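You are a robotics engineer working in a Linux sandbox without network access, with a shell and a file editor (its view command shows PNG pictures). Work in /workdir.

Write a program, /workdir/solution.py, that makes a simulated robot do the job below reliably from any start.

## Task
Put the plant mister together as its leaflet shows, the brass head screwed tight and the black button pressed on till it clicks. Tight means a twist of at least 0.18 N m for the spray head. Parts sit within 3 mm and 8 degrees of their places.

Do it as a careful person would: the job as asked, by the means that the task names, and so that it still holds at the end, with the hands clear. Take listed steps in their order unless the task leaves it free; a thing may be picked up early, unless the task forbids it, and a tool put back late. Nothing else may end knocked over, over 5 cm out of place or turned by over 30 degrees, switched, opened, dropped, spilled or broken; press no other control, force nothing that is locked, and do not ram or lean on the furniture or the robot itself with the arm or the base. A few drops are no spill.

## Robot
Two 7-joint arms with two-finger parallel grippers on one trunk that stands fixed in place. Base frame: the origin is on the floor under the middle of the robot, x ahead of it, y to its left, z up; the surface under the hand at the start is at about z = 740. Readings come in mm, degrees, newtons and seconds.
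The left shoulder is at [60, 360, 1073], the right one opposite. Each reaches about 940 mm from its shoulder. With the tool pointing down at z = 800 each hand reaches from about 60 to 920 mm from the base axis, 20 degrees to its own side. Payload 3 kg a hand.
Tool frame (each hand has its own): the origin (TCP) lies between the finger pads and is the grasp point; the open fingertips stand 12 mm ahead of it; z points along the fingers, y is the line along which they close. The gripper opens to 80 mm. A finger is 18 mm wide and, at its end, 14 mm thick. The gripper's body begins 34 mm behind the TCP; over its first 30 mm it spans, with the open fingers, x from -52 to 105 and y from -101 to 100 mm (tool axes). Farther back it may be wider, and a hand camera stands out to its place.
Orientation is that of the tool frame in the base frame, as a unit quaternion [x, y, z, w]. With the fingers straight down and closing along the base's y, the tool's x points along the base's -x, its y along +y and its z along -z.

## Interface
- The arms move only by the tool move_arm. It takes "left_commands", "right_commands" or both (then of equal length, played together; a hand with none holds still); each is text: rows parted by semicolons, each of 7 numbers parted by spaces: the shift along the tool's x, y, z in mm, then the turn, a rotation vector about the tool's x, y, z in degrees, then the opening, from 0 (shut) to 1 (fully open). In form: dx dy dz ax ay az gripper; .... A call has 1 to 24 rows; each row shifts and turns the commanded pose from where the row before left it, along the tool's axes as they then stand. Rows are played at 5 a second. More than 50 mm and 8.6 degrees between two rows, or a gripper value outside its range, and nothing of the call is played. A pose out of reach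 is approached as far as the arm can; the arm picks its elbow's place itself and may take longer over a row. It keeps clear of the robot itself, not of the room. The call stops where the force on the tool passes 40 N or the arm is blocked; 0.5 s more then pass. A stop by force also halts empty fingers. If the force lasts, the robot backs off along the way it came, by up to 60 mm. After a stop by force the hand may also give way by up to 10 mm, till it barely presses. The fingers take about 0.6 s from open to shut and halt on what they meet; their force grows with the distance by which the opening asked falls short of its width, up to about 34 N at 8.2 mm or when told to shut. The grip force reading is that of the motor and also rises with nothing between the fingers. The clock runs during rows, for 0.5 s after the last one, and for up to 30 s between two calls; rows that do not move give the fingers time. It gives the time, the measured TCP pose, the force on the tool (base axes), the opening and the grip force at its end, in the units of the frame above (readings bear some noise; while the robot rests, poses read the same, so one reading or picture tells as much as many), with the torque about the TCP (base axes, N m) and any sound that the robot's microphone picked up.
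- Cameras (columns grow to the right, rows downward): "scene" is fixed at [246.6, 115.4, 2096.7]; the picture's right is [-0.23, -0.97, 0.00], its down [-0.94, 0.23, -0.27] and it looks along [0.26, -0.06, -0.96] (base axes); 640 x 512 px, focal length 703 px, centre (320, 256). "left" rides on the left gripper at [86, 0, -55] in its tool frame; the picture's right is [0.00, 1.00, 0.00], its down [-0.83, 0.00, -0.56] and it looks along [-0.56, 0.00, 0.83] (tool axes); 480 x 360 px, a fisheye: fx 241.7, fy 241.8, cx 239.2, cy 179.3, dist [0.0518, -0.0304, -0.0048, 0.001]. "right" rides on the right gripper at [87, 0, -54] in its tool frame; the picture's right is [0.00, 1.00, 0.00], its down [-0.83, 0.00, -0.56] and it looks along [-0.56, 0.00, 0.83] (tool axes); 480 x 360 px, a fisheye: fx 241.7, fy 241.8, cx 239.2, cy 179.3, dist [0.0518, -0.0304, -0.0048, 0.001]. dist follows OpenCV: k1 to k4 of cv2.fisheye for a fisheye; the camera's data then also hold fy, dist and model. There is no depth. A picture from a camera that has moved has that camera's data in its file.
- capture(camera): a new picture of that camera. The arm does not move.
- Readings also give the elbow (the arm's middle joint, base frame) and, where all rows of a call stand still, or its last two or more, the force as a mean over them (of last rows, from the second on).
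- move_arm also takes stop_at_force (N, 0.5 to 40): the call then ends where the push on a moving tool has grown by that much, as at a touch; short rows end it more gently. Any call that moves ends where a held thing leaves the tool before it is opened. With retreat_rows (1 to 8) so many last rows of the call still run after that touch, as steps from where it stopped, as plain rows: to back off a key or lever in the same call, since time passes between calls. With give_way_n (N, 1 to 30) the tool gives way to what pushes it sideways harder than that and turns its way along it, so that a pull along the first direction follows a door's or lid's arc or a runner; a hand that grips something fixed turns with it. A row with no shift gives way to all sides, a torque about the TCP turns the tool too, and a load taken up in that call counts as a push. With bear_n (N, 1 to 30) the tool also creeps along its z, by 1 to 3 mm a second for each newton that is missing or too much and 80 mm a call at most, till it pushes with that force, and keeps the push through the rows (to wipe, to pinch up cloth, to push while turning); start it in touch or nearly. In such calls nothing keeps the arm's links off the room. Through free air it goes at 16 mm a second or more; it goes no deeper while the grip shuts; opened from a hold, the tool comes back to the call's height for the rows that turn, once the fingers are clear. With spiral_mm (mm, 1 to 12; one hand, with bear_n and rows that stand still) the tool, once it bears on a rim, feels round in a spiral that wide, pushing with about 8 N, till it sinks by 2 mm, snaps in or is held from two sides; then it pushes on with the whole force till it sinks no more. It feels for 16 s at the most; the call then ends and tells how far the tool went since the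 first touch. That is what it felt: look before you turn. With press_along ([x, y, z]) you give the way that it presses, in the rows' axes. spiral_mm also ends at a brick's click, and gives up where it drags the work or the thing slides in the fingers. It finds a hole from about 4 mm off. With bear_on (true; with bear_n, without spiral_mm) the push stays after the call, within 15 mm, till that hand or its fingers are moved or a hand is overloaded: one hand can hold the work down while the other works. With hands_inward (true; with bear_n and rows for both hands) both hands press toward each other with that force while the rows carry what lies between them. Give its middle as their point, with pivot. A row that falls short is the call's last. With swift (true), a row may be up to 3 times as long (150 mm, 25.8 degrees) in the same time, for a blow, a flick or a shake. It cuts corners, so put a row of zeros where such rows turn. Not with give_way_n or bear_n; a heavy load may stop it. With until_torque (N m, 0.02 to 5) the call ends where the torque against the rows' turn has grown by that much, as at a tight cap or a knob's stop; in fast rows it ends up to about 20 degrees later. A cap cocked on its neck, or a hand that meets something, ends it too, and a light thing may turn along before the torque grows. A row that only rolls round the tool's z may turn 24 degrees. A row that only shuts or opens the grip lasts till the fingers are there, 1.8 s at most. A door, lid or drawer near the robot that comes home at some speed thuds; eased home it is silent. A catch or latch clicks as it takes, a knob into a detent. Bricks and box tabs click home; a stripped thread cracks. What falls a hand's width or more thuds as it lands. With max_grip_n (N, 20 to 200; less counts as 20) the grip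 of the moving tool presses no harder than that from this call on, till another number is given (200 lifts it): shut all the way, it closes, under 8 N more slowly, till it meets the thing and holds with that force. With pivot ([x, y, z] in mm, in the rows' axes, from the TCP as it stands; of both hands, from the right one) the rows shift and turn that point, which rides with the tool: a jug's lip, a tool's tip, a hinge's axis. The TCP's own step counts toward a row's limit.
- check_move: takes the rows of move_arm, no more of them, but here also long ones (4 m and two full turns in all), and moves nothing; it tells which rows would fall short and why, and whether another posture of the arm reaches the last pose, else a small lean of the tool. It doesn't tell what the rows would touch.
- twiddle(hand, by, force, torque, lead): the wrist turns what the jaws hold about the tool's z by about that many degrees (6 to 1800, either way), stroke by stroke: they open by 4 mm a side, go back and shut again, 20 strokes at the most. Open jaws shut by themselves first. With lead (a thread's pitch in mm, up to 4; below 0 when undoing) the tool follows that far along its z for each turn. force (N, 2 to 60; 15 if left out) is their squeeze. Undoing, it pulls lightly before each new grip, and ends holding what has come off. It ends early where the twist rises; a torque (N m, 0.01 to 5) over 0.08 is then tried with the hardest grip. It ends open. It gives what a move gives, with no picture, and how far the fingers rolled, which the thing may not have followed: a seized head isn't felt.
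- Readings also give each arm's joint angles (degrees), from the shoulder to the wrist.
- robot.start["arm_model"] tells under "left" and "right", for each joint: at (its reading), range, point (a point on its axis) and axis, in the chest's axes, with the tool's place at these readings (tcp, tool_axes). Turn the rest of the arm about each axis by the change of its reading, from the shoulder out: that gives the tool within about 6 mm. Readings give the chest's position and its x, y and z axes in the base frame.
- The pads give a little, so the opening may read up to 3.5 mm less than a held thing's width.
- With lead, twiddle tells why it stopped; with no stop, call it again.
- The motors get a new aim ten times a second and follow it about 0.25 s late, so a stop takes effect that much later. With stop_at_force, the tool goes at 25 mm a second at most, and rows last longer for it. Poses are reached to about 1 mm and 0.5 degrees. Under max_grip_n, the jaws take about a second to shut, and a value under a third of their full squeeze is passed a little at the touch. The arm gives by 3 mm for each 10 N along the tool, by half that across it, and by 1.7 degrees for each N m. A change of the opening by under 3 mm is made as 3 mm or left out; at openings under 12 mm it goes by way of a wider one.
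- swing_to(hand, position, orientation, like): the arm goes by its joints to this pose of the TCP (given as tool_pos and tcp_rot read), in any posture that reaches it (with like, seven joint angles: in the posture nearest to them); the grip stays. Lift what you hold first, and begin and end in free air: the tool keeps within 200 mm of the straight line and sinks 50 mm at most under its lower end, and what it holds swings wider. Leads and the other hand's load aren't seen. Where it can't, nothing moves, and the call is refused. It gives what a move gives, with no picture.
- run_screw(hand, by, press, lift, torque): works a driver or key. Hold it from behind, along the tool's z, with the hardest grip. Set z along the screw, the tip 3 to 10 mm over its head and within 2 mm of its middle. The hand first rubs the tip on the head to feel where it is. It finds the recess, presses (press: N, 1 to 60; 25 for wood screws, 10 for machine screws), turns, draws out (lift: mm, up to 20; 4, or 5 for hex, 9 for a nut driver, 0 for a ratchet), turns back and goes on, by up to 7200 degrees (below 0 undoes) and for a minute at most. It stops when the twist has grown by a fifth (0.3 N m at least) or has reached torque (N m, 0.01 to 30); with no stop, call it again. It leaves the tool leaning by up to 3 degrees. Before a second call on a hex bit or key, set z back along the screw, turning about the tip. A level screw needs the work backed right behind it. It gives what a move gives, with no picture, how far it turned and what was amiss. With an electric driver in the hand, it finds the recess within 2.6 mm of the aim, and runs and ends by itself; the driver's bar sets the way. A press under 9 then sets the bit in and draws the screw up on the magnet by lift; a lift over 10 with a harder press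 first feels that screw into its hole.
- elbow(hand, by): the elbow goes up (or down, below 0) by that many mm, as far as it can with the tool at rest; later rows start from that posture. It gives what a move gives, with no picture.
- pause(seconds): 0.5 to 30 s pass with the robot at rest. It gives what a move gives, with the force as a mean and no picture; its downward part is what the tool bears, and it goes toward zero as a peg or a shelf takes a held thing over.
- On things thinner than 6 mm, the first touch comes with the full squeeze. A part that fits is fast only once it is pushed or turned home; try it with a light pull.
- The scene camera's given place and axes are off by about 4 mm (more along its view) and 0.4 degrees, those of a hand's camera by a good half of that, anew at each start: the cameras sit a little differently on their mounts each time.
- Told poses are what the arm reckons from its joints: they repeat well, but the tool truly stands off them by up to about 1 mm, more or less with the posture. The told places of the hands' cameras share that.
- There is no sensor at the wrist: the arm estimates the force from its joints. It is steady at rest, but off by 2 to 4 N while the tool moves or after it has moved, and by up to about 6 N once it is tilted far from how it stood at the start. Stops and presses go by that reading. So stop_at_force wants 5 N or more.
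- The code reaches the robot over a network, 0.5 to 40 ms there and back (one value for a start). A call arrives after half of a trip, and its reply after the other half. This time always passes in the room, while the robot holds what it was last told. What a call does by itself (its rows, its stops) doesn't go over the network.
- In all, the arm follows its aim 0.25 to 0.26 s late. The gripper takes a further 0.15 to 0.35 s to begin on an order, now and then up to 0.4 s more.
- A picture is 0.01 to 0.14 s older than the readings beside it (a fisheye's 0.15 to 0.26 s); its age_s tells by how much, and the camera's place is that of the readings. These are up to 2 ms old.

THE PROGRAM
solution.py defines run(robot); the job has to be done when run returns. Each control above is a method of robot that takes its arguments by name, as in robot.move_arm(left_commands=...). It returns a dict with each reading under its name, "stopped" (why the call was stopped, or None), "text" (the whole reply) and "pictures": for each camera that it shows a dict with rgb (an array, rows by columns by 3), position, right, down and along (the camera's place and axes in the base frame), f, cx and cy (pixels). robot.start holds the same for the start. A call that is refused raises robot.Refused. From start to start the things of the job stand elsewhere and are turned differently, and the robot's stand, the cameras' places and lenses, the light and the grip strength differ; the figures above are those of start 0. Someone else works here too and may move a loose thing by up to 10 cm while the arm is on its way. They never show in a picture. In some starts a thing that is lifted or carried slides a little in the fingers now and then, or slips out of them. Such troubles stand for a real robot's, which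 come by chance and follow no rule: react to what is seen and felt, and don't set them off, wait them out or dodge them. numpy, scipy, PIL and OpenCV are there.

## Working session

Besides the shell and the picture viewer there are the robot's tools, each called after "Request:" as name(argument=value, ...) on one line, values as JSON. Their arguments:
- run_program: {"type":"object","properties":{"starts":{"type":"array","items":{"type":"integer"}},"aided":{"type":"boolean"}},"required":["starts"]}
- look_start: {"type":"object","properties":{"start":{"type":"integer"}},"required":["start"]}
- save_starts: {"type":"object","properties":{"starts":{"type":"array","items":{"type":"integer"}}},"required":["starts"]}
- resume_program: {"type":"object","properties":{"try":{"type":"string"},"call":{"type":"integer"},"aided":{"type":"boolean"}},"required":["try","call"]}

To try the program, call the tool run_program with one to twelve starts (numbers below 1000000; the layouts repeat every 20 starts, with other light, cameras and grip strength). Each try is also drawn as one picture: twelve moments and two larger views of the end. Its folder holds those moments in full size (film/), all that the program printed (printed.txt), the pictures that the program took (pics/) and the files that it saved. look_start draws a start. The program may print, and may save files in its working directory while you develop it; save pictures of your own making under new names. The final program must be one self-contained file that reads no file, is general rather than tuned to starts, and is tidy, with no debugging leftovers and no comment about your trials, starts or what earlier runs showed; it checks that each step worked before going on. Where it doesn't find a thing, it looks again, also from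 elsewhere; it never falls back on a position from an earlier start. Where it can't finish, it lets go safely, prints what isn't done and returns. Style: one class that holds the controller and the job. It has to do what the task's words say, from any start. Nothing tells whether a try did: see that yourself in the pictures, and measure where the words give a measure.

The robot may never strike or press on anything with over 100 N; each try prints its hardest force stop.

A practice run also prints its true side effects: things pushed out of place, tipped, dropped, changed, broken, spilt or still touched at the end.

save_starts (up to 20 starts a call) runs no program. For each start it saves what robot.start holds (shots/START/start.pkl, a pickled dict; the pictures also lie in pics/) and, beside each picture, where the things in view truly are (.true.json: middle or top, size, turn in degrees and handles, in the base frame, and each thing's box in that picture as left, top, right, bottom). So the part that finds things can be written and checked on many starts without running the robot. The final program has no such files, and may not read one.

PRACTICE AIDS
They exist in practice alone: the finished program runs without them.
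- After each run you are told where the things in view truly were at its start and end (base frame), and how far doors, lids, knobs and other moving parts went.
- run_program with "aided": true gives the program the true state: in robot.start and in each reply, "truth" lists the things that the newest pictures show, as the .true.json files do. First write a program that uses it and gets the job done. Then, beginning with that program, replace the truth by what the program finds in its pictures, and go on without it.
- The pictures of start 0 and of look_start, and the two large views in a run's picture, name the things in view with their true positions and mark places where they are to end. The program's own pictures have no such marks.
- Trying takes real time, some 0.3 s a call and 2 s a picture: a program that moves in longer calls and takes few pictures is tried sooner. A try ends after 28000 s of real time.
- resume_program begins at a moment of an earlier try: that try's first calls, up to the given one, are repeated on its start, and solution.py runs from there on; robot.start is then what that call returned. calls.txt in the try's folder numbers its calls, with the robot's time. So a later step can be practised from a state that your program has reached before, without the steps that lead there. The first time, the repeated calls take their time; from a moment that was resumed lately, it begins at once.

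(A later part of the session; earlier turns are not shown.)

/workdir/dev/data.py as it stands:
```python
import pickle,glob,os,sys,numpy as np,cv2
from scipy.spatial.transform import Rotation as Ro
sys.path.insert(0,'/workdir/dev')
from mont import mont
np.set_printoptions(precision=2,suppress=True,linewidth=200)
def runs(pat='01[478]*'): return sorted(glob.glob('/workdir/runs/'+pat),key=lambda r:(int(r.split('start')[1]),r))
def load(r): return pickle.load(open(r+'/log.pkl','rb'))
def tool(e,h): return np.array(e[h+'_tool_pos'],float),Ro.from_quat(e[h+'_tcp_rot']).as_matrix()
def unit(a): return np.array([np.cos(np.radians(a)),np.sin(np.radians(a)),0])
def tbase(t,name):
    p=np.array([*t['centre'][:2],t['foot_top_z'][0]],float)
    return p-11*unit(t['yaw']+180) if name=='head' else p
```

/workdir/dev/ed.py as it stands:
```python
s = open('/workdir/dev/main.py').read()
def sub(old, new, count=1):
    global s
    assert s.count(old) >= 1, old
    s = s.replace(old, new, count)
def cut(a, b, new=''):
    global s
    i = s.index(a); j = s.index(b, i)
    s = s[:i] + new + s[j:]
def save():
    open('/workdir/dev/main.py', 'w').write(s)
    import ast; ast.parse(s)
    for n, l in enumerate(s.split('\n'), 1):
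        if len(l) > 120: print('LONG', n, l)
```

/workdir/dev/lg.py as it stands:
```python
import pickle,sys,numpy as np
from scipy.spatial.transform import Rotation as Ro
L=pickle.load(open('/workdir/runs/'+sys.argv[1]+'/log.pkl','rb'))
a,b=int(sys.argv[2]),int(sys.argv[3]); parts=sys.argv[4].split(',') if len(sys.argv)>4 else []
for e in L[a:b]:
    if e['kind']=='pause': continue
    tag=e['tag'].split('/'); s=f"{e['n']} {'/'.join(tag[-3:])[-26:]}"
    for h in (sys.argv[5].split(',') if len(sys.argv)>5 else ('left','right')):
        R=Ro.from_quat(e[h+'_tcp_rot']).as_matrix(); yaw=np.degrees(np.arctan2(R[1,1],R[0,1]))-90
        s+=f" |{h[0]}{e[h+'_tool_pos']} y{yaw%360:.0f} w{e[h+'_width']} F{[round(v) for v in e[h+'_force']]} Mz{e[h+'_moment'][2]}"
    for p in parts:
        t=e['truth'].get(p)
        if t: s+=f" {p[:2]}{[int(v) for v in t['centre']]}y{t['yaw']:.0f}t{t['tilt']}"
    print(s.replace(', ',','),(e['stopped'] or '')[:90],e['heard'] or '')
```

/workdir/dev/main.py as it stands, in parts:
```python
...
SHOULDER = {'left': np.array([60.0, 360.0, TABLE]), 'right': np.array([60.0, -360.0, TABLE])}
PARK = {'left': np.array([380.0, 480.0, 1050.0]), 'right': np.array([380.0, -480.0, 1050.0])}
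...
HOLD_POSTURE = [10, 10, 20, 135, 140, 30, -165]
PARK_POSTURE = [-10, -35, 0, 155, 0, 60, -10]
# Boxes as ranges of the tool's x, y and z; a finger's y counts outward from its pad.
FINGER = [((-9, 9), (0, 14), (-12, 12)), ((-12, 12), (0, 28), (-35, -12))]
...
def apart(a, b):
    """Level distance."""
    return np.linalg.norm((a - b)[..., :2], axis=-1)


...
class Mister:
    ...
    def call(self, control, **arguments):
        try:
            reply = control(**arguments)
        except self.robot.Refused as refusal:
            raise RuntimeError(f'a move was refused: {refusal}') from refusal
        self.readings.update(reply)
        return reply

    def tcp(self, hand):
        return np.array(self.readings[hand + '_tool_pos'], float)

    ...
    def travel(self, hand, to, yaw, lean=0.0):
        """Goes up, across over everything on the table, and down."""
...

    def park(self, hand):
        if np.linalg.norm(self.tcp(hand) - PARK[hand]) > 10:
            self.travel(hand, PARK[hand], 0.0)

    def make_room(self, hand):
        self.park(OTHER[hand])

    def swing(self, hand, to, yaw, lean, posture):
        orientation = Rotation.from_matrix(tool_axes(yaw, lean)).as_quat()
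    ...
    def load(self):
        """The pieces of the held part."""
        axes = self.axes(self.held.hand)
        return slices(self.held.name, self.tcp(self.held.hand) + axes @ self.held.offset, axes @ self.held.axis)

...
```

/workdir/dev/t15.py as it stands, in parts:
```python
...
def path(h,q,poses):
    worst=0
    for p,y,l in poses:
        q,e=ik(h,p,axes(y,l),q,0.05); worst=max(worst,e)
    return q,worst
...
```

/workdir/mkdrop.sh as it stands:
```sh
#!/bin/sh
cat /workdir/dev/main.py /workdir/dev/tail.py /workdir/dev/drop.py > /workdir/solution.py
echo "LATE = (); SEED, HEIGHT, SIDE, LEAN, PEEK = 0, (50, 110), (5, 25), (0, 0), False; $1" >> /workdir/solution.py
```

```bash
cd /workdir/dev; grep -h "short" ../runs/0[34]*/printed.txt | sort | uniq -c | sort -rn | head; cat > t39.py <<'E'
from t5 import *
import glob,os,sys
for r in sorted(sum([glob.glob(f'/workdir/runs/{p}_start*') for p in sys.argv[1:]],[])):
    if not os.path.exists(r+'/log.pkl'): continue
    L=load(r); out=[]
    for h in ('left','right'):
        J=np.array([e[h+'_joint angles'] for e in L if not ('hold_bottle' in e['tag'] or 'twist' in e['tag'] or 'release_bottle' in e['tag'] or e['state'].get('hold'))]); 
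        P=[e[h+'_joint angles'] for e in L if np.linalg.norm(np.array(e[h+'_tool_pos'])-M.PARK[h])<10]
        P=np.array(P); k=abs(P[:,2]).argmax()
        out.append(f"{h[0]} J1 {J[:,0].min():.0f}..{J[:,0].max():.0f} J3 {J[:,2].min():.0f}..{J[:,2].max():.0f} park {np.round(P[k]).astype(int)}")
    print(os.path.basename(r),len(L),' | '.join(out))
E
python3 t39.py 040 043; python3 - <<'E'
import pickle
s=pickle.load(open('/workdir/shots/0/start.pkl','rb'))
print({h:[j['range'] for j in s['arm_model'][h]['joints']] if 'joints' in s['arm_model'][h] else s['arm_model'][h] for h in ('left','right')})
E
```

```text
      4 Trying again: the left hand fell 50 mm short.
      2 Trying again: the left hand fell 56 mm short.
      1 Trying again: the right hand fell 9 mm short.
      1 Trying again: the right hand fell 17 mm short.
      1 Trying again: the right hand fell 16 mm short.
      1 Trying again: the right hand fell 15 mm short.
      1 Trying again: the right hand fell 10 mm short.
      1 Trying again: the left hand fell 49 mm short.
      1 Trying again: the left hand fell 44 mm short.
      1 Trying again: the left hand fell 43 mm short.
040_start70 311 l J1 -14..23 J3 -14..26 park [ -6 -37 -14 156  -9  61 -13] | r J1 -8..63 J3 -35..12 park [  3 -39 -22 156 -16  62  -8]
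040_start71 304 l J1 -14..26 J3 -16..28 park [ -4 -38 -16 156 -11  61 -11] | r J1 -6..80 J3 -48..34 park [ 12 -41 -31 155 -22  64  -3]
040_start73 290 l J1 -14..36 J3 -23..24 park [  3 -39 -23 155 -16  62  -7] | r J1 -10..59 J3 -36..30 park [  8 -41 -28 156 -19  63  -5]
040_start74 303 l J1 -14..35 J3 -24..21 park [  5 -40 -24 156 -17  62  -6] | r J1 -8..86 J3 -55..36 park [ 19 -44 -38 155 -27  66   2]
040_start76 336 l J1 -14..42 J3 -29..14 park [  9 -41 -29 156 -21  63  -3] | r J1 -9..96 J3 -62..32 park [ 32 -53 -48 153 -38  73  12]
040_start77 289 l J1 -14..23 J3 -14..25 park [ -6 -37 -14 156 -10  61 -12] | r J1 -7..57 J3 -30..17 park [  0 -38 -20 156 -13  62 -10]
040_start78 313 l J1 -14..33 J3 -23..20 park [  4 -40 -23 156 -16  62  -7] | r J1 -3..106 J3 -71..7 park [ 30 -52 -46 154 -36  72  11]
040_start80 373 l J1 -11..30 J3 -22..25 park [  3 -39 -22 156 -16  62  -7] | r J1 -3..121 J3 -76..16 park [ 26 -50 -43 154 -34  70   8]
040_start81 328 l J1 -14..22 J3 -20..19 park [  0 -39 -20 156 -14  62  -9] | r J1 -17..44 J3 -22..33 park [  2 -39 -22 156 -15  62  -8]
040_start82 355 l J1 -14..34 J3 -28..6 park [  9 -41 -28 156 -20  63  -4] | r J1 -14..109 J3 -88..27 park [ 24 -48 -41 154 -32  68   6]
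040_start84 331 l J1 -16..30 J3 -16..34 park [ -4 -37 -16 156 -11  61 -12] | r J1 -3..63 J3 -24..19 park [  3 -39 -22 155 -16  62  -8]
040_start99 352 l J1 -14..48 J3 -29..11 park [ 10 -41 -29 156 -21  63  -3] | r J1 -20..98 J3 -79..30 park [ 24 -47 -41 154 -31  69   6]
043_start1 356 l J1 -19..67 J3 -57..25 park [ 14 -43 -33 155 -24  64   0] | r J1 -18..79 J3 -68..33 park [ 39 -60 -52 153 -44  78  17]
043_start13 335 l J1 -1..59 J3 -58..10 park [ 28 -50 -45 154 -35  70   9] | r J1 -25..36 J3 -26..50 park [  7 -40 -26 155 -18  63  -5]
043_start15 188 l J1 -3..56 J3 -42..11 park [ 25 -48 -42 154 -33  69   7] | r J1 -10..164 J3 -116..32 park [ 56 -83 -58 150 -59  99  31]
043_start18 398 l J1 -8..81 J3 -60..17 park [ 42 -63 -54 152 -47  81  19] | r J1 -30..117 J3 -141..43 park [ 117   46 -141  155   30   67  -46]
043_start4 327 l J1 -8..77 J3 -56..14 park [ 25 -48 -42 154 -32  69   7] | r J1 -5..70 J3 -30..25 park [ 11 -42 -30 156 -22  64  -2]
043_start8 163 l J1 -6..60 J3 -38..19 park [ 17 -43 -35 154 -26  66   1] | r J1 -6..34 J3 -24..10 park [  4 -40 -24 156 -17  62  -6]
{'left': {'at': [7.32, -18.16, 7.75, 142.22, 2.92, 55.85, 13.09], 'range': [[-164.0, 164.0], [-99.0, 99.0], [-164.0, 164.0], [6.0, 174.0], [-164.0, 164.0], [-33.0, 179.0], [-209.0, 119.0]], 'point': [[60.0, 360.0, 0.0], [60.0, 360.0, 0.0], [-37.7, 372.5, 300.3], [37.9, 351.6, 325.7], [391.6, 265.4, 178.2], [391.6, 265.4, 178.2], [477.2, 245.5, 71.1]], 'axis': [[0.0, 0.0, -1.0], [0.1273, 0.9919, 0.0], [0.3092, -0.0397, -0.9502], [0.2533, 0.9665, 0.042], [-0.8059, 0.1868, 0.5618], [0.2257, 0.9742, -0.0001], [0.0006, 0.0, 1.0]], 'slides': [False, False, False, False, False, False, False], 'tcp': [477.2, 245.5, -28.9], 'tool_axes': [[-1.0, -0.0007, 0.0006], [-0.0007, 1.0, 0.0], [-0.0006, 0.0, -1.0]]}, 'right':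 {'at': [5.61, -15.37, 9.27, 142.29, 3.09, 53.0, 12.72], 'range': [[-164.0, 164.0], [-99.0, 99.0], [-164.0, 164.0], [6.0, 174.0], [-164.0, 164.0], [-33.0, 179.0], [-209.0, 119.0]], 'point': [[60.0, -360.0, 0.0], [60.0, -360.0, 0.0], [-23.4, -368.2, 304.7], [53.5, -347.3, 326.3], [399.8, -264.7, 160.6], [399.8, -264.7, 160.6], [485.6, -245.4, 53.5]], 'axis': [[0.0, 0.0, 1.0], [-0.0978, 0.9952, 0.0], [-0.2639, -0.0259, 0.9642], [-0.251, 0.967, -0.0427], [0.7784, 0.1755, -0.6027], [-0.2197, 0.9756, 0.0003], [-0.0011, 0.0, -1.0]], 'slides': [False, False, False, False, False, False, False], 'tcp': [485.5, -245.4, -46.5], 'tool_axes': [[-1.0, 0.0005, 0.0011], [0.0005, 1.0, 0.0], [-0.0011, 0.0, -1.0]]}}
```

```bash
cd /workdir/dev; grep -l "right hand fell" ../runs/0[34]*/printed.txt; python3 - <<'E'
from t5 import *
for r in ('040_start77','043_start15'):
    L=load('/workdir/runs/'+r); last=None
    for i,e in enumerate(L):
        for h in ('right',):
            if np.linalg.norm(np.array(e[h+'_tool_pos'])-M.PARK[h])<10 and 'park' in e['tag']:
                k=tuple(np.round(e[h+'_elbow'],-1))
                if k!=last: print(r,i,h,e[h+'_elbow'],e[h+'_joint angles'])
                last=k
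E
```

```text
../runs/032_start43/printed.txt
../runs/033_start50/printed.txt
../runs/033_start53/printed.txt
../runs/034_start51/printed.txt
../runs/034_start57/printed.txt
../runs/036_start64/printed.txt
../runs/043_start15/printed.txt
040_start77 1 right [-70.9, -371.0, 1371.9] [-4.8, -37.6, -15.3, 156.1, -10.3, 60.8, -12.1]
040_start77 15 right [-74.1, -387.1, 1369.0] [-0.3, -38.2, -19.6, 155.8, -13.4, 61.7, -9.6]
040_start77 222 right [-62.0, -342.1, 1375.0] [-13.2, -36.7, -7.3, 156.5, -4.5, 60.0, -16.6]
040_start77 255 right [-71.0, -362.1, 1372.0] [-7.2, -37.7, -13.0, 156.6, -8.9, 60.5, -13.1]
043_start15 1 right [-63.8, -353.9, 1375.0] [-9.6, -36.6, -10.3, 155.8, -7.0, 60.6, -14.5]
043_start15 55 right [-71.0, -368.1, 1371.9] [-5.5, -37.5, -14.7, 156.3, -9.8, 60.7, -12.2]
043_start15 81 right [-78.0, -394.1, 1366.9] [1.7, -38.9, -21.2, 156.2, -15.0, 61.4, -7.9]
043_start15 108 right [-84.0, -436.0, 1355.8] [12.6, -41.6, -31.3, 155.0, -22.5, 64.1, -1.7]
043_start15 142 right [-93.9, -501.0, 1324.1] [26.8, -49.5, -43.4, 154.0, -33.7, 70.0, 7.9]
043_start15 169 right [-95.0, -549.0, 1288.9] [35.8, -57.1, -49.9, 153.2, -41.2, 75.9, 14.8]
043_start15 176 right [-94.0, -547.9, 1291.0] [35.7, -56.7, -49.8, 153.0, -41.0, 76.0, 14.8]
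043_start15 186 right [-52.0, -655.2, 1155.9] [56.4, -82.7, -58.3, 150.0, -58.6, 98.7, 31.1]
```

```bash
cd /workdir/dev; python3 - <<'E'
from ed import *
sub("""    def park(self, hand):
        if np.linalg.norm(self.tcp(hand) - PARK[hand]) > 10:
            self.travel(hand, PARK[hand], 0.0)
""","""    def park(self, hand):
        \"\"\"Takes a hand aside and raises its elbow, which sinks a little with each trip.\"\"\"
        if np.linalg.norm(self.tcp(hand) - PARK[hand]) > 10:
            self.travel(hand, PARK[hand], 0.0)
            sag = PARK_ELBOW - self.readings[hand + '_elbow'][2]
            if sag > 10:
                self.call(self.robot.elbow, hand=hand, by=sag)
""")
sub("PARK_POSTURE = [-10, -35, 0, 155, 0, 60, -10]\n","PARK_POSTURE, PARK_ELBOW = [-10, -35, 0, 155, 0, 60, -10], 1374\n")
save()
E
python3 - <<'E'
import pickle,glob
print(sorted({round(pickle.load(open(f,'rb'))['chest position'][2]) for f in glob.glob('/workdir/shots/*/start.pkl')}))
E
cd ..; ./mkdrop.sh "DROPS=['spring','plunger','button']; HEIGHT=(50,100); SIDE=(5,40); LEAN=(0,25); SEED=11; PEEK=False"
```

```text
[1073]
```

Request:
run_program(starts=[8,15,18], aided=true)

```text
start 8: the program ran to its end; ended at 590 s after 301 calls; force stops 0; side effects: none; picture: runs/044_start8/film.png
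truly, at the start (base frame, mm): mister bottle middle [668.0, 62.0, 797.0], turned -125.0 degrees; pump barrel middle [741.0, 259.0, 807.0], turned -105.0 degrees; pump spring middle [727.0, 212.0, 788.0], turned -105.0 degrees; pump plunger middle [714.0, 164.0, 793.0], turned -105.0 degrees; spray head middle [531.0, -107.0, 756.0], turned -113.0 degrees; thumb button middle [577.0, -3.0, 748.0], turned -99.0 degrees; corner post middle [587.0, -360.0, 819.0], turned 0.0 degrees; corner post middle [587.0, -410.0, 819.0], turned -90.0 degrees; clear pane middle [737.0, -369.0, 803.0], turned 0.0 degrees; pump parts holder middle [727.0, 212.0, 761.0], turned -105.0 degrees; clear pane middle [737.0, -413.0, 803.0], turned 0.0 degrees; corner post middle [587.0, -460.0, 819.0], turned -90.0 degrees; post holder middle [587.0, -435.0, 753.0], turned -90.0 degrees; clear pane middle [737.0, -457.0, 803.0], turned 0.0 degrees; corner post middle [587.0, -510.0, 819.0], turned -180.0 degrees; pane holder middle [737.0, -435.0, 753.0], turned -90.0 degrees
truly, at the end (base frame, mm): mister bottle middle [668.0, 62.0, 797.0], turned -125.0 degrees; pump barrel middle [668.0, 62.0, 811.0], turned -113.0 degrees; pump spring middle [860.0, 284.0, 746.0], turned -37.0 degrees; pump plunger middle [714.0, 164.0, 793.0], turned -105.0 degrees; spray head middle [531.0, -107.0, 756.0], turned -113.0 degrees; thumb button middle [577.0, -3.0, 748.0], turned -99.0 degrees; corner post middle [587.0, -460.0, 819.0], turned -90.0 degrees; corner post middle [587.0, -510.0, 819.0], turned -180.0 degrees; corner post middle [587.0, -410.0, 819.0], turned -90.0 degrees; corner post middle [587.0, -360.0, 819.0], turned 0.0 degrees; post holder middle [587.0, -435.0, 753.0],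 turned -90.0 degrees; clear pane middle [737.0, -501.0, 803.0], turned 0.0 degrees; clear pane middle [737.0, -457.0, 803.0], turned 0.0 degrees; clear pane middle [737.0, -413.0, 803.0], turned 0.0 degrees; clear pane middle [737.0, -369.0, 803.0], turned 0.0 degrees
Trying again: spring dropped.
Trying again: the left hand fell 14 mm short.
Trying again: the left hand fell 13 mm short.
Trying again: the left hand fell 13 mm short.
Trying again: the left hand fell 13 mm short.
Trying again: the left hand fell 13 mm short.
Trying again: the left hand fell 15 mm short.
Trying again: the left hand fell 14 mm short.
Trying again: the left hand fell 12 mm short.
Trying again: the left hand fell 14 mm short.
Trying again: the left hand fell 14 mm short.
Stopped: the left hand fell 13 mm short. Not done: the spring put in, the plunger put in, the head put on, the head screwed tight, the button clicked on.

start 15: the program ran to its end; ended at 522 s after 327 calls; force stops 0; side effects: none; picture: runs/044_start15/film.png
truly, at the start (base frame, mm): mister bottle middle [689.0, -19.0, 797.0], turned -167.0 degrees; pump barrel middle [524.0, 114.0, 807.0], turned -61.0 degrees; pump spring middle [546.0, 70.0, 788.0], turned -61.0 degrees; pump plunger middle [570.0, 26.0, 793.0], turned -61.0 degrees; spray head middle [638.0, -122.0, 756.0], turned 43.0 degrees; thumb button middle [689.0, -265.0, 748.0], turned 136.0 degrees; corner post middle [487.0, -510.0, 819.0], turned 0.0 degrees; clear pane middle [637.0, -519.0, 803.0], turned 0.0 degrees; corner post middle [487.0, -560.0, 819.0], turned -90.0 degrees; clear pane middle [637.0, -563.0, 803.0], turned 0.0 degrees; pump parts holder middle [546.0, 70.0, 761.0], turned -61.0 degrees;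 corner post middle [487.0, -610.0, 819.0], turned -90.0 degrees; clear pane middle [637.0, -607.0, 803.0], turned 0.0 degrees; post holder middle [487.0, -585.0, 753.0], turned -90.0 degrees; pane holder middle [637.0, -585.0, 753.0], turned -90.0 degrees; corner post middle [487.0, -660.0, 819.0], turned 180.0 degrees
truly, at the end (base frame, mm): mister bottle middle [689.0, -19.0, 797.0], turned -167.0 degrees; pump plunger middle [689.0, -19.0, 881.0], turned -63.0 degrees; spray head middle [681.0, -26.0, 868.0], turned 40.0 degrees; thumb button middle [689.0, -19.0, 911.0], turned -156.0 degrees; corner post middle [487.0, -510.0, 819.0], turned 0.0 degrees; corner post middle [487.0, -560.0, 819.0], turned -90.0 degrees; corner post middle [487.0, -610.0, 819.0], turned -90.0 degrees; corner post middle [487.0, -660.0, 819.0], turned 180.0 degrees; post holder middle [487.0, -585.0, 753.0], turned -90.0 degrees; clear pane middle [637.0, -519.0, 803.0], turned 0.0 degrees; clear pane middle [637.0, -563.0, 803.0], turned 0.0 degrees; clear pane middle [637.0, -607.0, 803.0], turned 0.0 degrees; clear pane middle [637.0, -651.0, 803.0], turned 0.0 degrees; pane holder middle [637.0, -585.0, 753.0], turned -90.0 degrees
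Trying again: spring dropped.
Trying again: plunger dropped.
Trying again: button dropped.
The mister is put together.

start 18: the program ran to its end; ended at 876 s after 480 calls; force stops 0; side effects: none; picture: runs/044_start18/film.png
truly, at the start (base frame, mm): mister bottle middle [699.0, 241.0, 797.0], turned -89.0 degrees; pump barrel middle [602.0, 214.0, 807.0], turned -87.0 degrees; pump spring middle [603.0, 165.0, 788.0], turned -87.0 degrees; pump plunger middle [605.0, 115.0, 793.0], turned -87.0 degrees; spray head middle [641.0, 47.0, 756.0], turned 1.0 degrees; thumb button middle [703.0, -295.0, 748.0], turned 118.0 degrees; pump parts holder middle [603.0, 165.0, 761.0], turned -87.0 degrees; corner post middle [537.0, -410.0, 819.0], turned 0.0 degrees
truly, at the end (base frame, mm): mister bottle middle [502.0, -2.0, 797.0], turned 146.0 degrees; pump plunger middle [502.0, -1.0, 881.0], turned 178.0 degrees; spray head middle [491.0, -5.0, 868.0], turned 17.0 degrees; thumb button middle [502.0, -1.0, 911.0], turned -173.0 degrees; corner post middle [537.0, -460.0, 819.0], turned -90.0 degrees; corner post middle [537.0, -510.0, 819.0], turned -90.0 degrees; corner post middle [537.0, -410.0, 819.0], turned 0.0 degrees; corner post middle [537.0, -560.0, 819.0], turned -180.0 degrees; post holder middle [537.0, -485.0, 753.0], turned -90.0 degrees; clear pane middle [687.0, -463.0, 803.0], turned 0.0 degrees; clear pane middle [687.0, -507.0, 803.0], turned 0.0 degrees; clear pane middle [687.0, -419.0, 803.0], turned 0.0 degrees; clear pane middle [687.0, -551.0, 803.0], turned 0.0 degrees; pane holder middle [687.0, -485.0, 753.0], turned -90.0 degrees
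Trying again: the left hand was stopped: stopped in row 5 (left hand): the held thing left the tool; the commanded pose is now the measured one.
Trying again: the fingers shut to 0 mm on the bottle.
Trying again: spring dropped.
Trying again: the left hand was stopped: stopped in row 20 (left hand): the held thing left the tool; the commanded pose is now the measured one.
Trying again: plunger dropped.
Trying again: button dropped.
The mister is put together.
```

```bash
cd /workdir/dev; tail -22 ../runs/044_start8/dev.txt | head -12;  python3 lg.py 044_start8 72 82 spring left 2>&1 | cut -c1-170; python3 t39.py 044; python3 - <<'E'
from t5 import *
L=load('/workdir/runs/044_start18')
n=0
for i,e in enumerate(L):
    if e['tag'].endswith('park') and n<8:
        n+=1; print(i,e['tag'],[ (L[k]['left_elbow'][2],L[k]['right_elbow'][2]) for k in (i-1,i)], e['time']-L[i-1]['time'], e['stopped'], e['text'][-200:].replace('\n','|'))
E
```

```text
162 sits barrel True 0.69 1.4 true 10.0 0
162 find spring 4 True tilt 90 b 53 true 90 err [ 1.7  1.3 -0. ] at [860. 284. 746.]
162 survey None {'bottle': 1, 'spring': 13, 'plunger': 1, 'head': 1, 'button': 1} nozzle 1.0
185 sits barrel True 0.68 1.4 true 10.0 0
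185 find spring 4 True tilt 90 b 52 true 90 err [ 2.9  1.6 -0. ] at [860. 284. 746.]
185 survey None {'bottle': 1, 'spring': 12, 'plunger': 1, 'head': 1, 'button': 1} nozzle 1.0
206 sits barrel True 0.68 1.3 true 10.0 0
206 find spring 4 True tilt 90 b 51 true 90 err [ 2.1  0.6 -0. ] at [860. 284. 746.]
206 survey None {'bottle': 1, 'spring': 13, 'plunger': 2, 'head': 1, 'button': 1} nozzle 1.0
228 sits barrel True 0.69 1.3 true 10.0 0
228 find spring 4 True tilt 90 b 48 true 90 err [ 1.6  0.4 -0. ] at [860. 284. 746.]
228 survey None {'bottle': 1, 'spring': 14, 'plunger': 1, 'head': 1, 'button': 1} nozzle 1.0
73 survey/look |l[380.4,479.3,1052.0] y0 w79.8 F[-1,-1,0] Mz0.06 sp[860,284,746]y-37t90  
74 travel/move/glide |l[380.4,479.3,1052.0] y0 w79.8 F[-1,-1,0] Mz0.11 sp[860,284,746]y-37t90  
75 travel/move/glide |l[849.1,289.5,1010.7] y277 w79.8 F[-2,0,0] Mz0.02 sp[860,284,746]y-37t90  
76 travel/move/glide |l[848.9,288.7,1010.2] y277 w79.8 F[-4,0,0] Mz0.03 sp[860,284,746]y-37t90  
77 clear_hands/jaws |l[848.9,288.7,1010.6] y277 w79.8 F[-4,0,1] Mz0.03 sp[860,284,746]y-37t90  
78 clear_hands/jaws |l[848.9,288.7,1010.5] y277 w79.8 F[-3,0,1] Mz0.04 sp[860,284,746]y-37t90  
79 travel/move/glide |l[380.9,481.8,1046.8] y360 w79.8 F[1,-1,-2] Mz0.18 sp[860,284,746]y-37t90  
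80 travel/move/glide |l[380.5,480.4,1051.2] y360 w79.8 F[0,0,-1] Mz0.07 sp[860,284,746]y-37t90  
81 travel/move/glide |l[609.8,169.1,1038.0] y350 w79.8 F[0,-1,0] Mz-0.08 sp[860,284,746]y-37t90  
044_start15 328 l J1 -3..32 J3 -27..11 park [  8 -41 -27 155 -19  64  -4] | r J1 -56..48 J3 -13..78 park [ -7 -37 -13 156  -9  61 -13]
044_start18 481 l J1 -37..38 J3 -37..46 park [ -2 -38 -18 156 -13  62 -10] | r J1 -164..43 J3 -29..154 park [-164   43  145  155  -25   66    1]
044_start8 302 l J1 -10..32 J3 -27..15 park [  8 -40 -27 155 -19  63  -4] | r J1 -6..34 J3 -28..10 park [ 10 -40 -28 155 -20  64  -4]
16 fit_on/fit_on/stand_bottle/take/pick/pick/reach_for/make_room/park [(1373.9, 1363.1), (1374.1, 1366.8)] 0.9000000000000057 None t angles: [0.8, -39.1, -20.4, 156.1, -14.6, 61.8, -8.1]|right_elbow: [-79.0, -390.9, 1366.8]|chest position: [-0.0, -0.1, 1072.8]|chest axes: [[1.0, 0.0, 0.0], [0.0, 1.0, 0.0001], [0.0, -0.0001, 1.0]]
89 fit_on/fit_on/stand_bottle/take/pick/pick/reach_for/make_room/park [(1370.9, 1359.1), (1370.9, 1368.1)] 1.0 None nt angles: [2.1, -38.5, -21.8, 155.8, -15.0, 61.6, -8.1]|right_elbow: [-75.2, -395.1, 1368.1]|chest position: [-0.0, 0.2, 1072.8]|chest axes: [[1.0, 0.0, 0.0], [0.0, 1.0, -0.0001], [0.0, 0.0001, 1.0]]
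153 fit_on/fit_on/take/pick/pick/reach_for/make_room/park [(1376.1, 1358.0), (1376.0, 1369.9)] 1.0 None  angles: [-38.7, -38.3, 17.6, 156.1, 12.2, 61.2, -30.5]|right_elbow: [-28.9, -256.9, 1369.9]|chest position: [-0.0, -0.2, 1072.8]|chest axes: [[1.0, 0.0, 0.0], [0.0, 1.0, 0.0001], [0.0, -0.0001, 1.0]]
315 fit_on/fit_on/take/pick/pick/reach_for/make_room/park [(1375.0, 1287.9), (1375.0, 1339.9)] 1.1000000000000227 None lbow: [-91.0, -471.0, 1339.9]|right hand out of reach, approached as far as the arm can: row 1|chest position: [0.1, 0.2, 1072.8]|chest axes: [[1.0, 0.0, 0.0], [0.0, 1.0, -0.0002], [0.0, 0.0002, 1.0]]
386 fit_on/fit_on/take/pick/pick/reach_for/make_room/park [(1375.0, 1291.1), (1375.9, 1350.1)] 1.1999999999999318 None -86.0, -451.9, 1350.1]|right hand out of reach, approached as far as the arm can: row 1|chest position: [0.1, 0.2, 1072.8]|chest axes: [[1.0, 0.0001, 0.0], [-0.0001, 1.0, -0.0001], [0.0, 0.0001, 1.0]]
429 clear_hands/park [(1377.0, 1357.1), (1377.9, 1369.0)] 1.1000000000000227 None : [-41.0, -38.5, 19.7, 155.9, 13.8, 61.7, -31.9]|right_elbow: [-24.0, -250.0, 1369.0]|chest position: [-0.1, -0.3, 1072.8]|chest axes: [[1.0, 0.0, 0.0001], [0.0, 1.0, 0.0003], [-0.0001, -0.0003, 1.0]]
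```

```bash
cd /workdir/dev; cat > t40.py <<'E'
from t5 import *
import glob,os,sys
N=0
for r in sorted(glob.glob('/workdir/runs/0*_start*')):
    if not os.path.exists(r+'/log.pkl'): continue
    try: L=load(r)
    except Exception: continue
    if 'state' not in L[0] or not L[0]['truth']: continue
    N+=1; T={}
    for i,e in enumerate(L):
        for k,t in e['truth'].items():
            c=np.array(t['centre'],float)
            if k in T and k not in e['state'].get('handled',()) and k not in list(e['stack'])[1:] and not (k in M.RACKED and False) and M.apart(c,T[k])>15 and abs(c[2]-T[k][2])<2:
                print(os.path.basename(r),i,e['tag'][-40:],k,T[k][:2],c[:2],round(M.apart(c,T[k])),'reach',round(min(M.apart(c,s) for s in M.SHOULDER.values())))
            T[k]=c
print(N)
E
python3 t40.py
```

```text
024_start1 28 fit_on/aim/carry/move/glide barrel [724. 272.] [598. 150.] 175 reach 578
024_start1 50 fit_on/aim/carry/move/glide spring [739. 225.] [601. 147.] 159 reach 581
024_start1 73 fit_on/aim/carry/move/glide plunger [756. 178.] [601. 149.] 158 reach 581
024_start1 97 fit_on/aim/carry/move/glide head [724. -48.] [611. 154.] 231 reach 588
024_start1 369 fit_on/aim/carry/move/glide button [ 789. -203.] [607. 159.] 405 reach 583
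024_start10 28 n/stand_bottle/set_down/carry/move/glide bottle [670.  92.] [620.  21.] 87 reach 655
024_start10 70 fit_on/aim/carry/move/glide spring [613. 222.] [622.  19.] 203 reach 657
024_start10 92 fit_on/aim/carry/move/glide plunger [635. 178.] [621.  20.] 159 reach 656
024_start10 116 fit_on/aim/carry/move/glide head [ 733. -164.] [610.  16.] 218 reach 649
024_start10 444 fit_on/aim/carry/move/glide button [756.  -9.] [624.  32.] 138 reach 652
024_start11 28 fit_on/aim/carry/move/glide barrel [578. 205.] [545. -19.] 226 reach 593
024_start11 51 fit_on/aim/carry/move/glide spring [594. 159.] [549. -19.] 184 reach 596
024_start11 98 fit_on/aim/carry/move/glide head [ 632. -124.] [538. -24.] 137 reach 584
024_start11 252 fit_on/aim/carry/move/glide button [683. -39.] [549. -11.] 137 reach 601
024_start2 27 n/stand_bottle/set_down/carry/move/glide bottle [ 625. -205.] [ 519. -181.] 109 reach 493
024_start2 46 fit_on/aim/carry/move/glide barrel [650. -22.] [ 519. -179.] 204 reach 493
024_start2 68 fit_on/aim/carry/move/glide spring [651. -71.] [ 523. -179.] 167 reach 497
024_start2 90 fit_on/aim/carry/move/glide plunger [ 653. -121.] [ 522. -180.] 144 reach 496
024_start2 112 fit_on/aim/carry/move/glide head [ 550. -299.] [ 530. -171.] 130 reach 507
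024_start2 251 fit_on/aim/carry/move/glide button [559. -67.] [ 528. -174.] 111 reach 504
024_start3 28 fit_on/aim/carry/move/glide barrel [667. 137.] [486. 135.] 181 reach 482
024_start3 50 fit_on/aim/carry/move/glide spring [653.  90.] [488. 133.] 171 reach 484
024_start3 71 fit_on/aim/carry/move/glide plunger [640.  41.] [488. 132.] 177 reach 485
024_start3 94 fit_on/aim/carry/move/glide head [691. -55.] [492. 141.] 279 reach 484
024_start3 235 fit_on/aim/carry/move/glide button [ 649. -134.] [491. 143.] 319 reach 483
024_start4 47 fit_on/aim/carry/move/glide barrel [645.  41.] [558. 161.] 148 reach 536
024_start4 71 fit_on/aim/carry/move/glide spring [629.  -5.] [561. 160.] 178 reach 539
024_start4 94 fit_on/aim/carry/move/glide plunger [614. -53.] [560. 161.] 221 reach 538
024_start4 118 fit_on/aim/carry/move/glide head [ 668. -158.] [550. 156.] 335 reach 531
024_start4 261 fit_on/aim/carry/move/glide button [447. -67.] [554. 159.] 250 reach 533
024_start5 28 n/stand_bottle/set_down/carry/move/glide bottle [473. 183.] [520. 180.] 47 reach 494
024_start5 46 fit_on/aim/carry/move/glide barrel [640. 121.] [518. 181.] 136 reach 492
024_start5 70 fit_on/aim/carry/move/glide spring [642.  73.] [520. 180.] 162 reach 494
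024_start5 93 fit_on/aim/carry/move/glide plunger [646.  22.] [519. 181.] 203 reach 493
024_start5 115 fit_on/aim/carry/move/glide head [485.  14.] [530. 179.] 171 reach 504
024_start5 361 fit_on/aim/carry/move/glide button [559. -36.] [523. 191.] 230 reach 493
024_start6 27 fit_on/aim/carry/move/glide barrel [648. 117.] [500. -18.] 200 reach 557
024_start6 71 fit_on/aim/carry/move/glide plunger [608.  26.] [501. -18.] 116 reach 558
024_start6 419 fit_on/aim/carry/move/glide button [ 593. -259.] [501.  -7.] 268 reach 565
024_start7 28 n/stand_bottle/set_down/carry/move/glide bottle [ 598. -100.] [ 538. -161.] 86 reach 518
024_start7 46 fit_on/aim/carry/move/glide barrel [519.  89.] [ 537. -160.] 250 reach 517
024_start7 70 fit_on/aim/carry/move/glide spring [536.  43.] [ 540. -160.] 203 reach 520
024_start7 93 fit_on/aim/carry/move/glide plunger [555.  -3.] [ 538. -160.] 158 reach 518
024_start7 115 fit_on/aim/carry/move/glide head [ 639. -324.] [ 529. -162.] 196 reach 509
024_start7 258 fit_on/pick/pick/reach_for/move/glide button [ 711. -131.] [675. -99.] 48 reach 668
024_start7 259 fit_on/pick/pick/reach_for/look button [675. -99.] [663. -89.] 16 reach 661
024_start7 315 fit_on/aim/carry/move/glide button [663. -88.] [ 538. -158.] 143 reach 519
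024_start9 26 n/stand_bottle/set_down/carry/move/glide bottle [ 654. -204.] [ 579. -140.] 99 reach 564
024_start9 44 fit_on/aim/carry/move/glide barrel [507.  81.] [ 581. -138.] 231 reach 566
024_start9 68 fit_on/aim/carry/move/glide spring [486.  38.] [ 583. -140.] 203 reach 567
024_start9 90 fit_on/aim/carry/move/glide plunger [467.  -8.] [ 581. -140.] 174 reach 566
024_start9 112 fit_on/aim/carry/move/glide head [ 594. -298.] [ 570. -137.] 163 reach 557
024_start9 337 fit_on/aim/carry/move/glide button [614.   5.] [ 586. -134.] 142 reach 572
026_start12 52 fit_on/aim/carry/move/glide spring [755. 113.] [564.  16.] 214 reach 610
026_start12 74 fit_on/aim/carry/move/glide plunger [755.  63.] [563.  17.] 197 reach 609
026_start12 97 fit_on/aim/carry/move/glide head [606. -98.] [556.   8.] 117 reach 608
026_start12 269 fit_on/aim/carry/move/glide button [ 617. -174.] [570.  26.] 205 reach 610
026_start13 53 fit_on/aim/carry/move/glide spring [762. 105.] [612. -93.] 248 reach 613
026_start13 75 fit_on/aim/carry/move/glide plunger [746.  58.] [612. -94.] 203 reach 613
026_start13 101 fit_on/aim/carry/move/glide head [ 786. -257.] [600. -94.] 247 reach 602
026_start13 255 fit_on/aim/carry/move/glide button [ 774. -132.] [610. -89.] 170 reach 613
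026_start14 27 fit_on/aim/carry/move/glide barrel [723. 163.] [534. -47.] 283 reach 568
026_start14 53 fit_on/aim/carry/move/glide spring [732. 114.] [539. -46.] 251 reach 573
026_start14 102 fit_on/aim/carry/move/glide head [ 596. -219.] [550. -47.] 178 reach 581
026_start14 259 fit_on/aim/carry/move/glide button [630. -57.] [544. -41.] 87 reach 580
026_start15 54 fit_on/aim/carry/move/glide barrel [524. 113.] [689. -21.] 213 reach 715
026_start15 78 fit_on/aim/carry/move/glide spring [546.  70.] [690. -19.] 169 reach 716
026_start15 100 fit_on/aim/carry/move/glide plunger [570.  26.] [691. -19.] 129 reach 717
026_start15 122 fit_on/aim/carry/move/glide head [ 638. -122.] [681. -23.] 108 reach 707
026_start15 270 fit_on/aim/carry/move/glide button [ 688. -265.] [694.  -9.] 256 reach 725
026_start16 47 fit_on/aim/carry/move/glide barrel [608. 119.] [519. -41.] 183 reach 559
026_start16 71 fit_on/aim/carry/move/glide spring [623.  72.] [521. -41.] 152 reach 561
026_start16 92 fit_on/aim/carry/move/glide plunger [639.  24.] [520. -41.] 136 reach 560
026_start16 116 fit_on/aim/carry/move/glide head [ 563. -170.] [509. -46.] 135 reach 548
026_start16 272 fit_on/aim/carry/move/glide button [ 668. -195.] [521. -36.] 217 reach 563
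026_start17 29 fit_on/aim/carry/move/glide barrel [666. 221.] [628.  22.] 203 reach 661
026_start17 51 fit_on/aim/carry/move/glide spring [665. 173.] [632.  20.] 157 reach 665
026_start17 72 fit_on/aim/carry/move/glide plunger [665. 122.] [632.  20.] 107 reach 665
026_start17 94 fit_on/aim/carry/move/glide head [ 592. -156.] [623.  16.] 175 reach 660
026_start17 245 fit_on/aim/carry/move/glide button [556.  -4.] [632.  25.] 81 reach 663
026_start18 72 fit_on/aim/carry/move/glide spring [603. 165.] [522. -22.] 204 reach 572
026_start18 94 fit_on/aim/carry/move/glide plunger [606. 115.] [522. -19.] 158 reach 574
026_start18 116 fit_on/aim/carry/move/glide head [641.  47.] [510. -24.] 149 reach 562
026_start18 273 fit_on/aim/carry/move/glide button [ 702. -294.] [521. -26.] 323 reach 569
026_start19 46 fit_on/aim/carry/move/glide barrel [664.  39.] [ 538. -180.] 253 reach 511
026_start19 70 fit_on/aim/carry/move/glide spring [679.  -9.] [ 541. -182.] 221 reach 513
026_start19 91 fit_on/aim/carry/move/glide plunger [693. -57.] [ 540. -182.] 198 reach 512
026_start19 175 fit_on/aim/carry/move/glide head [773.  71.] [ 547. -189.] 344 reach 516
026_start19 335 fit_on/aim/carry/move/glide button [ 683. -184.] [ 550. -173.] 133 reach 524
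027_start19 26 n/stand_bottle/set_down/carry/move/glide bottle [ 701. -335.] [ 538. -182.] 224 reach 510
027_start19 45 fit_on/aim/carry/move/glide barrel [664.  38.] [ 541. -181.] 251 reach 513
027_start19 70 fit_on/aim/carry/move/glide spring [677. -10.] [ 540. -180.] 218 reach 513
027_start19 288 fit_on/aim/carry/move/glide button [ 683. -182.] [ 550. -174.] 133 reach 524
027_start26 28 fit_on/aim/carry/move/glide barrel [648. 117.] [500. -17.] 200 reach 558
027_start26 73 fit_on/aim/carry/move/glide plunger [608.  26.] [501. -18.] 116 reach 558
027_start26 89 fit_on/pick/pick/reach_for/move/glide head [ 534. -124.] [ 566. -124.] 32 reach 558
027_start26 90 fit_on/pick/pick/reach_for/look head [ 566. -124.] [ 587. -124.] 21 reach 577
027_start26 120 fit_on/aim/carry/move/glide head [ 587. -125.] [511. -14.] 135 reach 568
027_start26 371 fit_on/aim/carry/move/glide button [ 593. -260.] [507.  -5.] 269 reach 571
027_start32 30 fit_on/aim/carry/move/glide barrel [756. 162.] [562.  19.] 241 reach 607
027_start32 52 fit_on/aim/carry/move/glide spring [755. 114.] [562.  17.] 216 reach 608
027_start32 74 fit_on/aim/carry/move/glide plunger [754.  63.] [565.  16.] 195 reach 611
027_start32 96 fit_on/aim/carry/move/glide head [608. -97.] [557.   6.] 115 reach 610
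027_start32 270 fit_on/aim/carry/move/glide button [ 617. -175.] [563.  35.] 217 reach 599
027_start34 52 fit_on/aim/carry/move/glide spring [732. 114.] [538. -46.] 251 reach 572
027_start34 99 fit_on/aim/carry/move/glide head [ 594. -218.] [546. -43.] 181 reach 580
027_start34 355 fit_on/aim/carry/move/glide button [631. -57.] [547. -35.] 87 reach 585
027_start39 28 n/stand_bottle/set_down/carry/move/glide bottle [ 701. -333.] [ 539. -178.] 224 reach 512
027_start39 47 fit_on/aim/carry/move/glide barrel [664.  39.] [ 540. -178.] 250 reach 513
027_start39 94 fit_on/aim/carry/move/glide plunger [694. -57.] [ 540. -179.] 196 reach 513
027_start39 296 fit_on/aim/carry/move/glide button [ 683. -183.] [ 543. -168.] 141 reach 520
027_start55 27 fit_on/aim/carry/move/glide barrel [524. 114.] [689. -19.] 212 reach 715
027_start55 51 fit_on/aim/carry/move/glide spring [545.  70.] [688. -19.] 168 reach 715
028_start1 85 pick/pick/reach_for/move/glide button [ 789. -202.] [ 764. -232.] 39 reach 716
028_start1 86 pick/pick/reach_for/look button [ 764. -232.] [ 747. -254.] 28 reach 695
028_start12 83 pick/pick/reach_for/move/glide button [ 617. -174.] [ 660. -198.] 49 reach 621
028_start12 84 pick/pick/reach_for/look button [ 660. -198.] [ 689. -214.] 33 reach 646
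032_start39 301 t_on/take/pick/pick/reach_for/move/glide button [ 683. -183.] [ 708. -222.] 46 reach 663
032_start39 302 _on/fit_on/take/pick/pick/reach_for/look button [ 708. -222.] [ 727. -253.] 36 reach 676
033_start48 92 t_on/take/pick/pick/reach_for/move/glide head [ 531. -107.] [ 569. -159.] 64 reach 547
034_start49 19 ttle/take/pick/pick/reach_for/move/glide bottle [ 654. -205.] [ 654. -189.] 16 reach 618
034_start49 20 and_bottle/take/pick/pick/reach_for/look bottle [ 654. -189.] [ 653. -135.] 54 reach 634
034_start56 124 fit_on/fit_on/aim/carry button [ 668. -194.] [ 705. -202.] 38 reach 664
035_start60 22 take/pick/pick/reach_for/move/glide button [753.  21.] [725. -21.] 50 reach 746
037_start65 21 ttle/take/pick/pick/reach_for/move/glide bottle [473. 182.] [475. 163.] 19 reach 459
037_start65 22 and_bottle/take/pick/pick/reach_for/look bottle [475. 163.] [479. 127.] 36 reach 479
037_start68 282 t_on/take/pick/pick/reach_for/move/glide button [577.  -4.] [636.  -3.] 59 reach 678
037_start68 283 _on/fit_on/take/pick/pick/reach_for/look button [636.  -3.] [662.  -3.] 26 reach 700
037_start69 116 t_on/take/pick/pick/reach_for/move/glide head [ 594. -298.] [ 562. -288.] 34 reach 507
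037_start69 117 _on/fit_on/take/pick/pick/reach_for/look head [ 562. -288.] [ 498. -270.] 66 reach 447
037_start79 288 t_on/take/pick/pick/reach_for/move/glide button [ 683. -183.] [ 707. -147.] 43 reach 681
037_start79 289 _on/fit_on/take/pick/pick/reach_for/look button [ 707. -147.] [ 716. -133.] 17 reach 694
037_start82 19 ttle/take/pick/pick/reach_for/move/glide bottle [ 626. -205.] [ 567. -201.] 59 reach 531
037_start82 20 and_bottle/take/pick/pick/reach_for/look bottle [ 567. -201.] [ 529. -198.] 38 reach 496
037_start83 284 t_on/take/pick/pick/reach_for/move/glide button [ 650. -134.] [627. -91.] 49 reach 628
037_start83 285 _on/fit_on/take/pick/pick/reach_for/look button [627. -91.] [614. -66.] 28 reach 627
038_start42 49 pick/reach_for/examine/travel/move/glide bottle [ 626. -205.] [ 584. -200.] 42 reach 548
038_start42 50 take/pick/pick/reach_for/examine/look bottle [ 584. -200.] [ 542. -194.] 42 reach 510
039_start42 109 aim/carry/move/glide head [ 550. -299.] [ 562. -309.] 16 reach 505
040_start76 20 ttle/take/pick/pick/reach_for/move/glide bottle [641. -79.] [ 685. -124.] 63 reach 668
040_start76 21 and_bottle/take/pick/pick/reach_for/look bottle [ 685. -124.] [ 701. -140.] 23 reach 678
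040_start81 281 t_on/take/pick/pick/reach_for/move/glide button [ 789. -202.] [ 812. -169.] 40 reach 776
040_start81 282 _on/fit_on/take/pick/pick/reach_for/look button [ 812. -169.] [ 824. -154.] 19 reach 791
042_start11 110 t_on/take/pick/pick/reach_for/move/glide head [ 633. -123.] [634. -66.] 57 reach 645
043_start18 252 t_on/take/pick/pick/reach_for/move/glide button [ 703. -295.] [ 676. -237.] 64 reach 628
115
```

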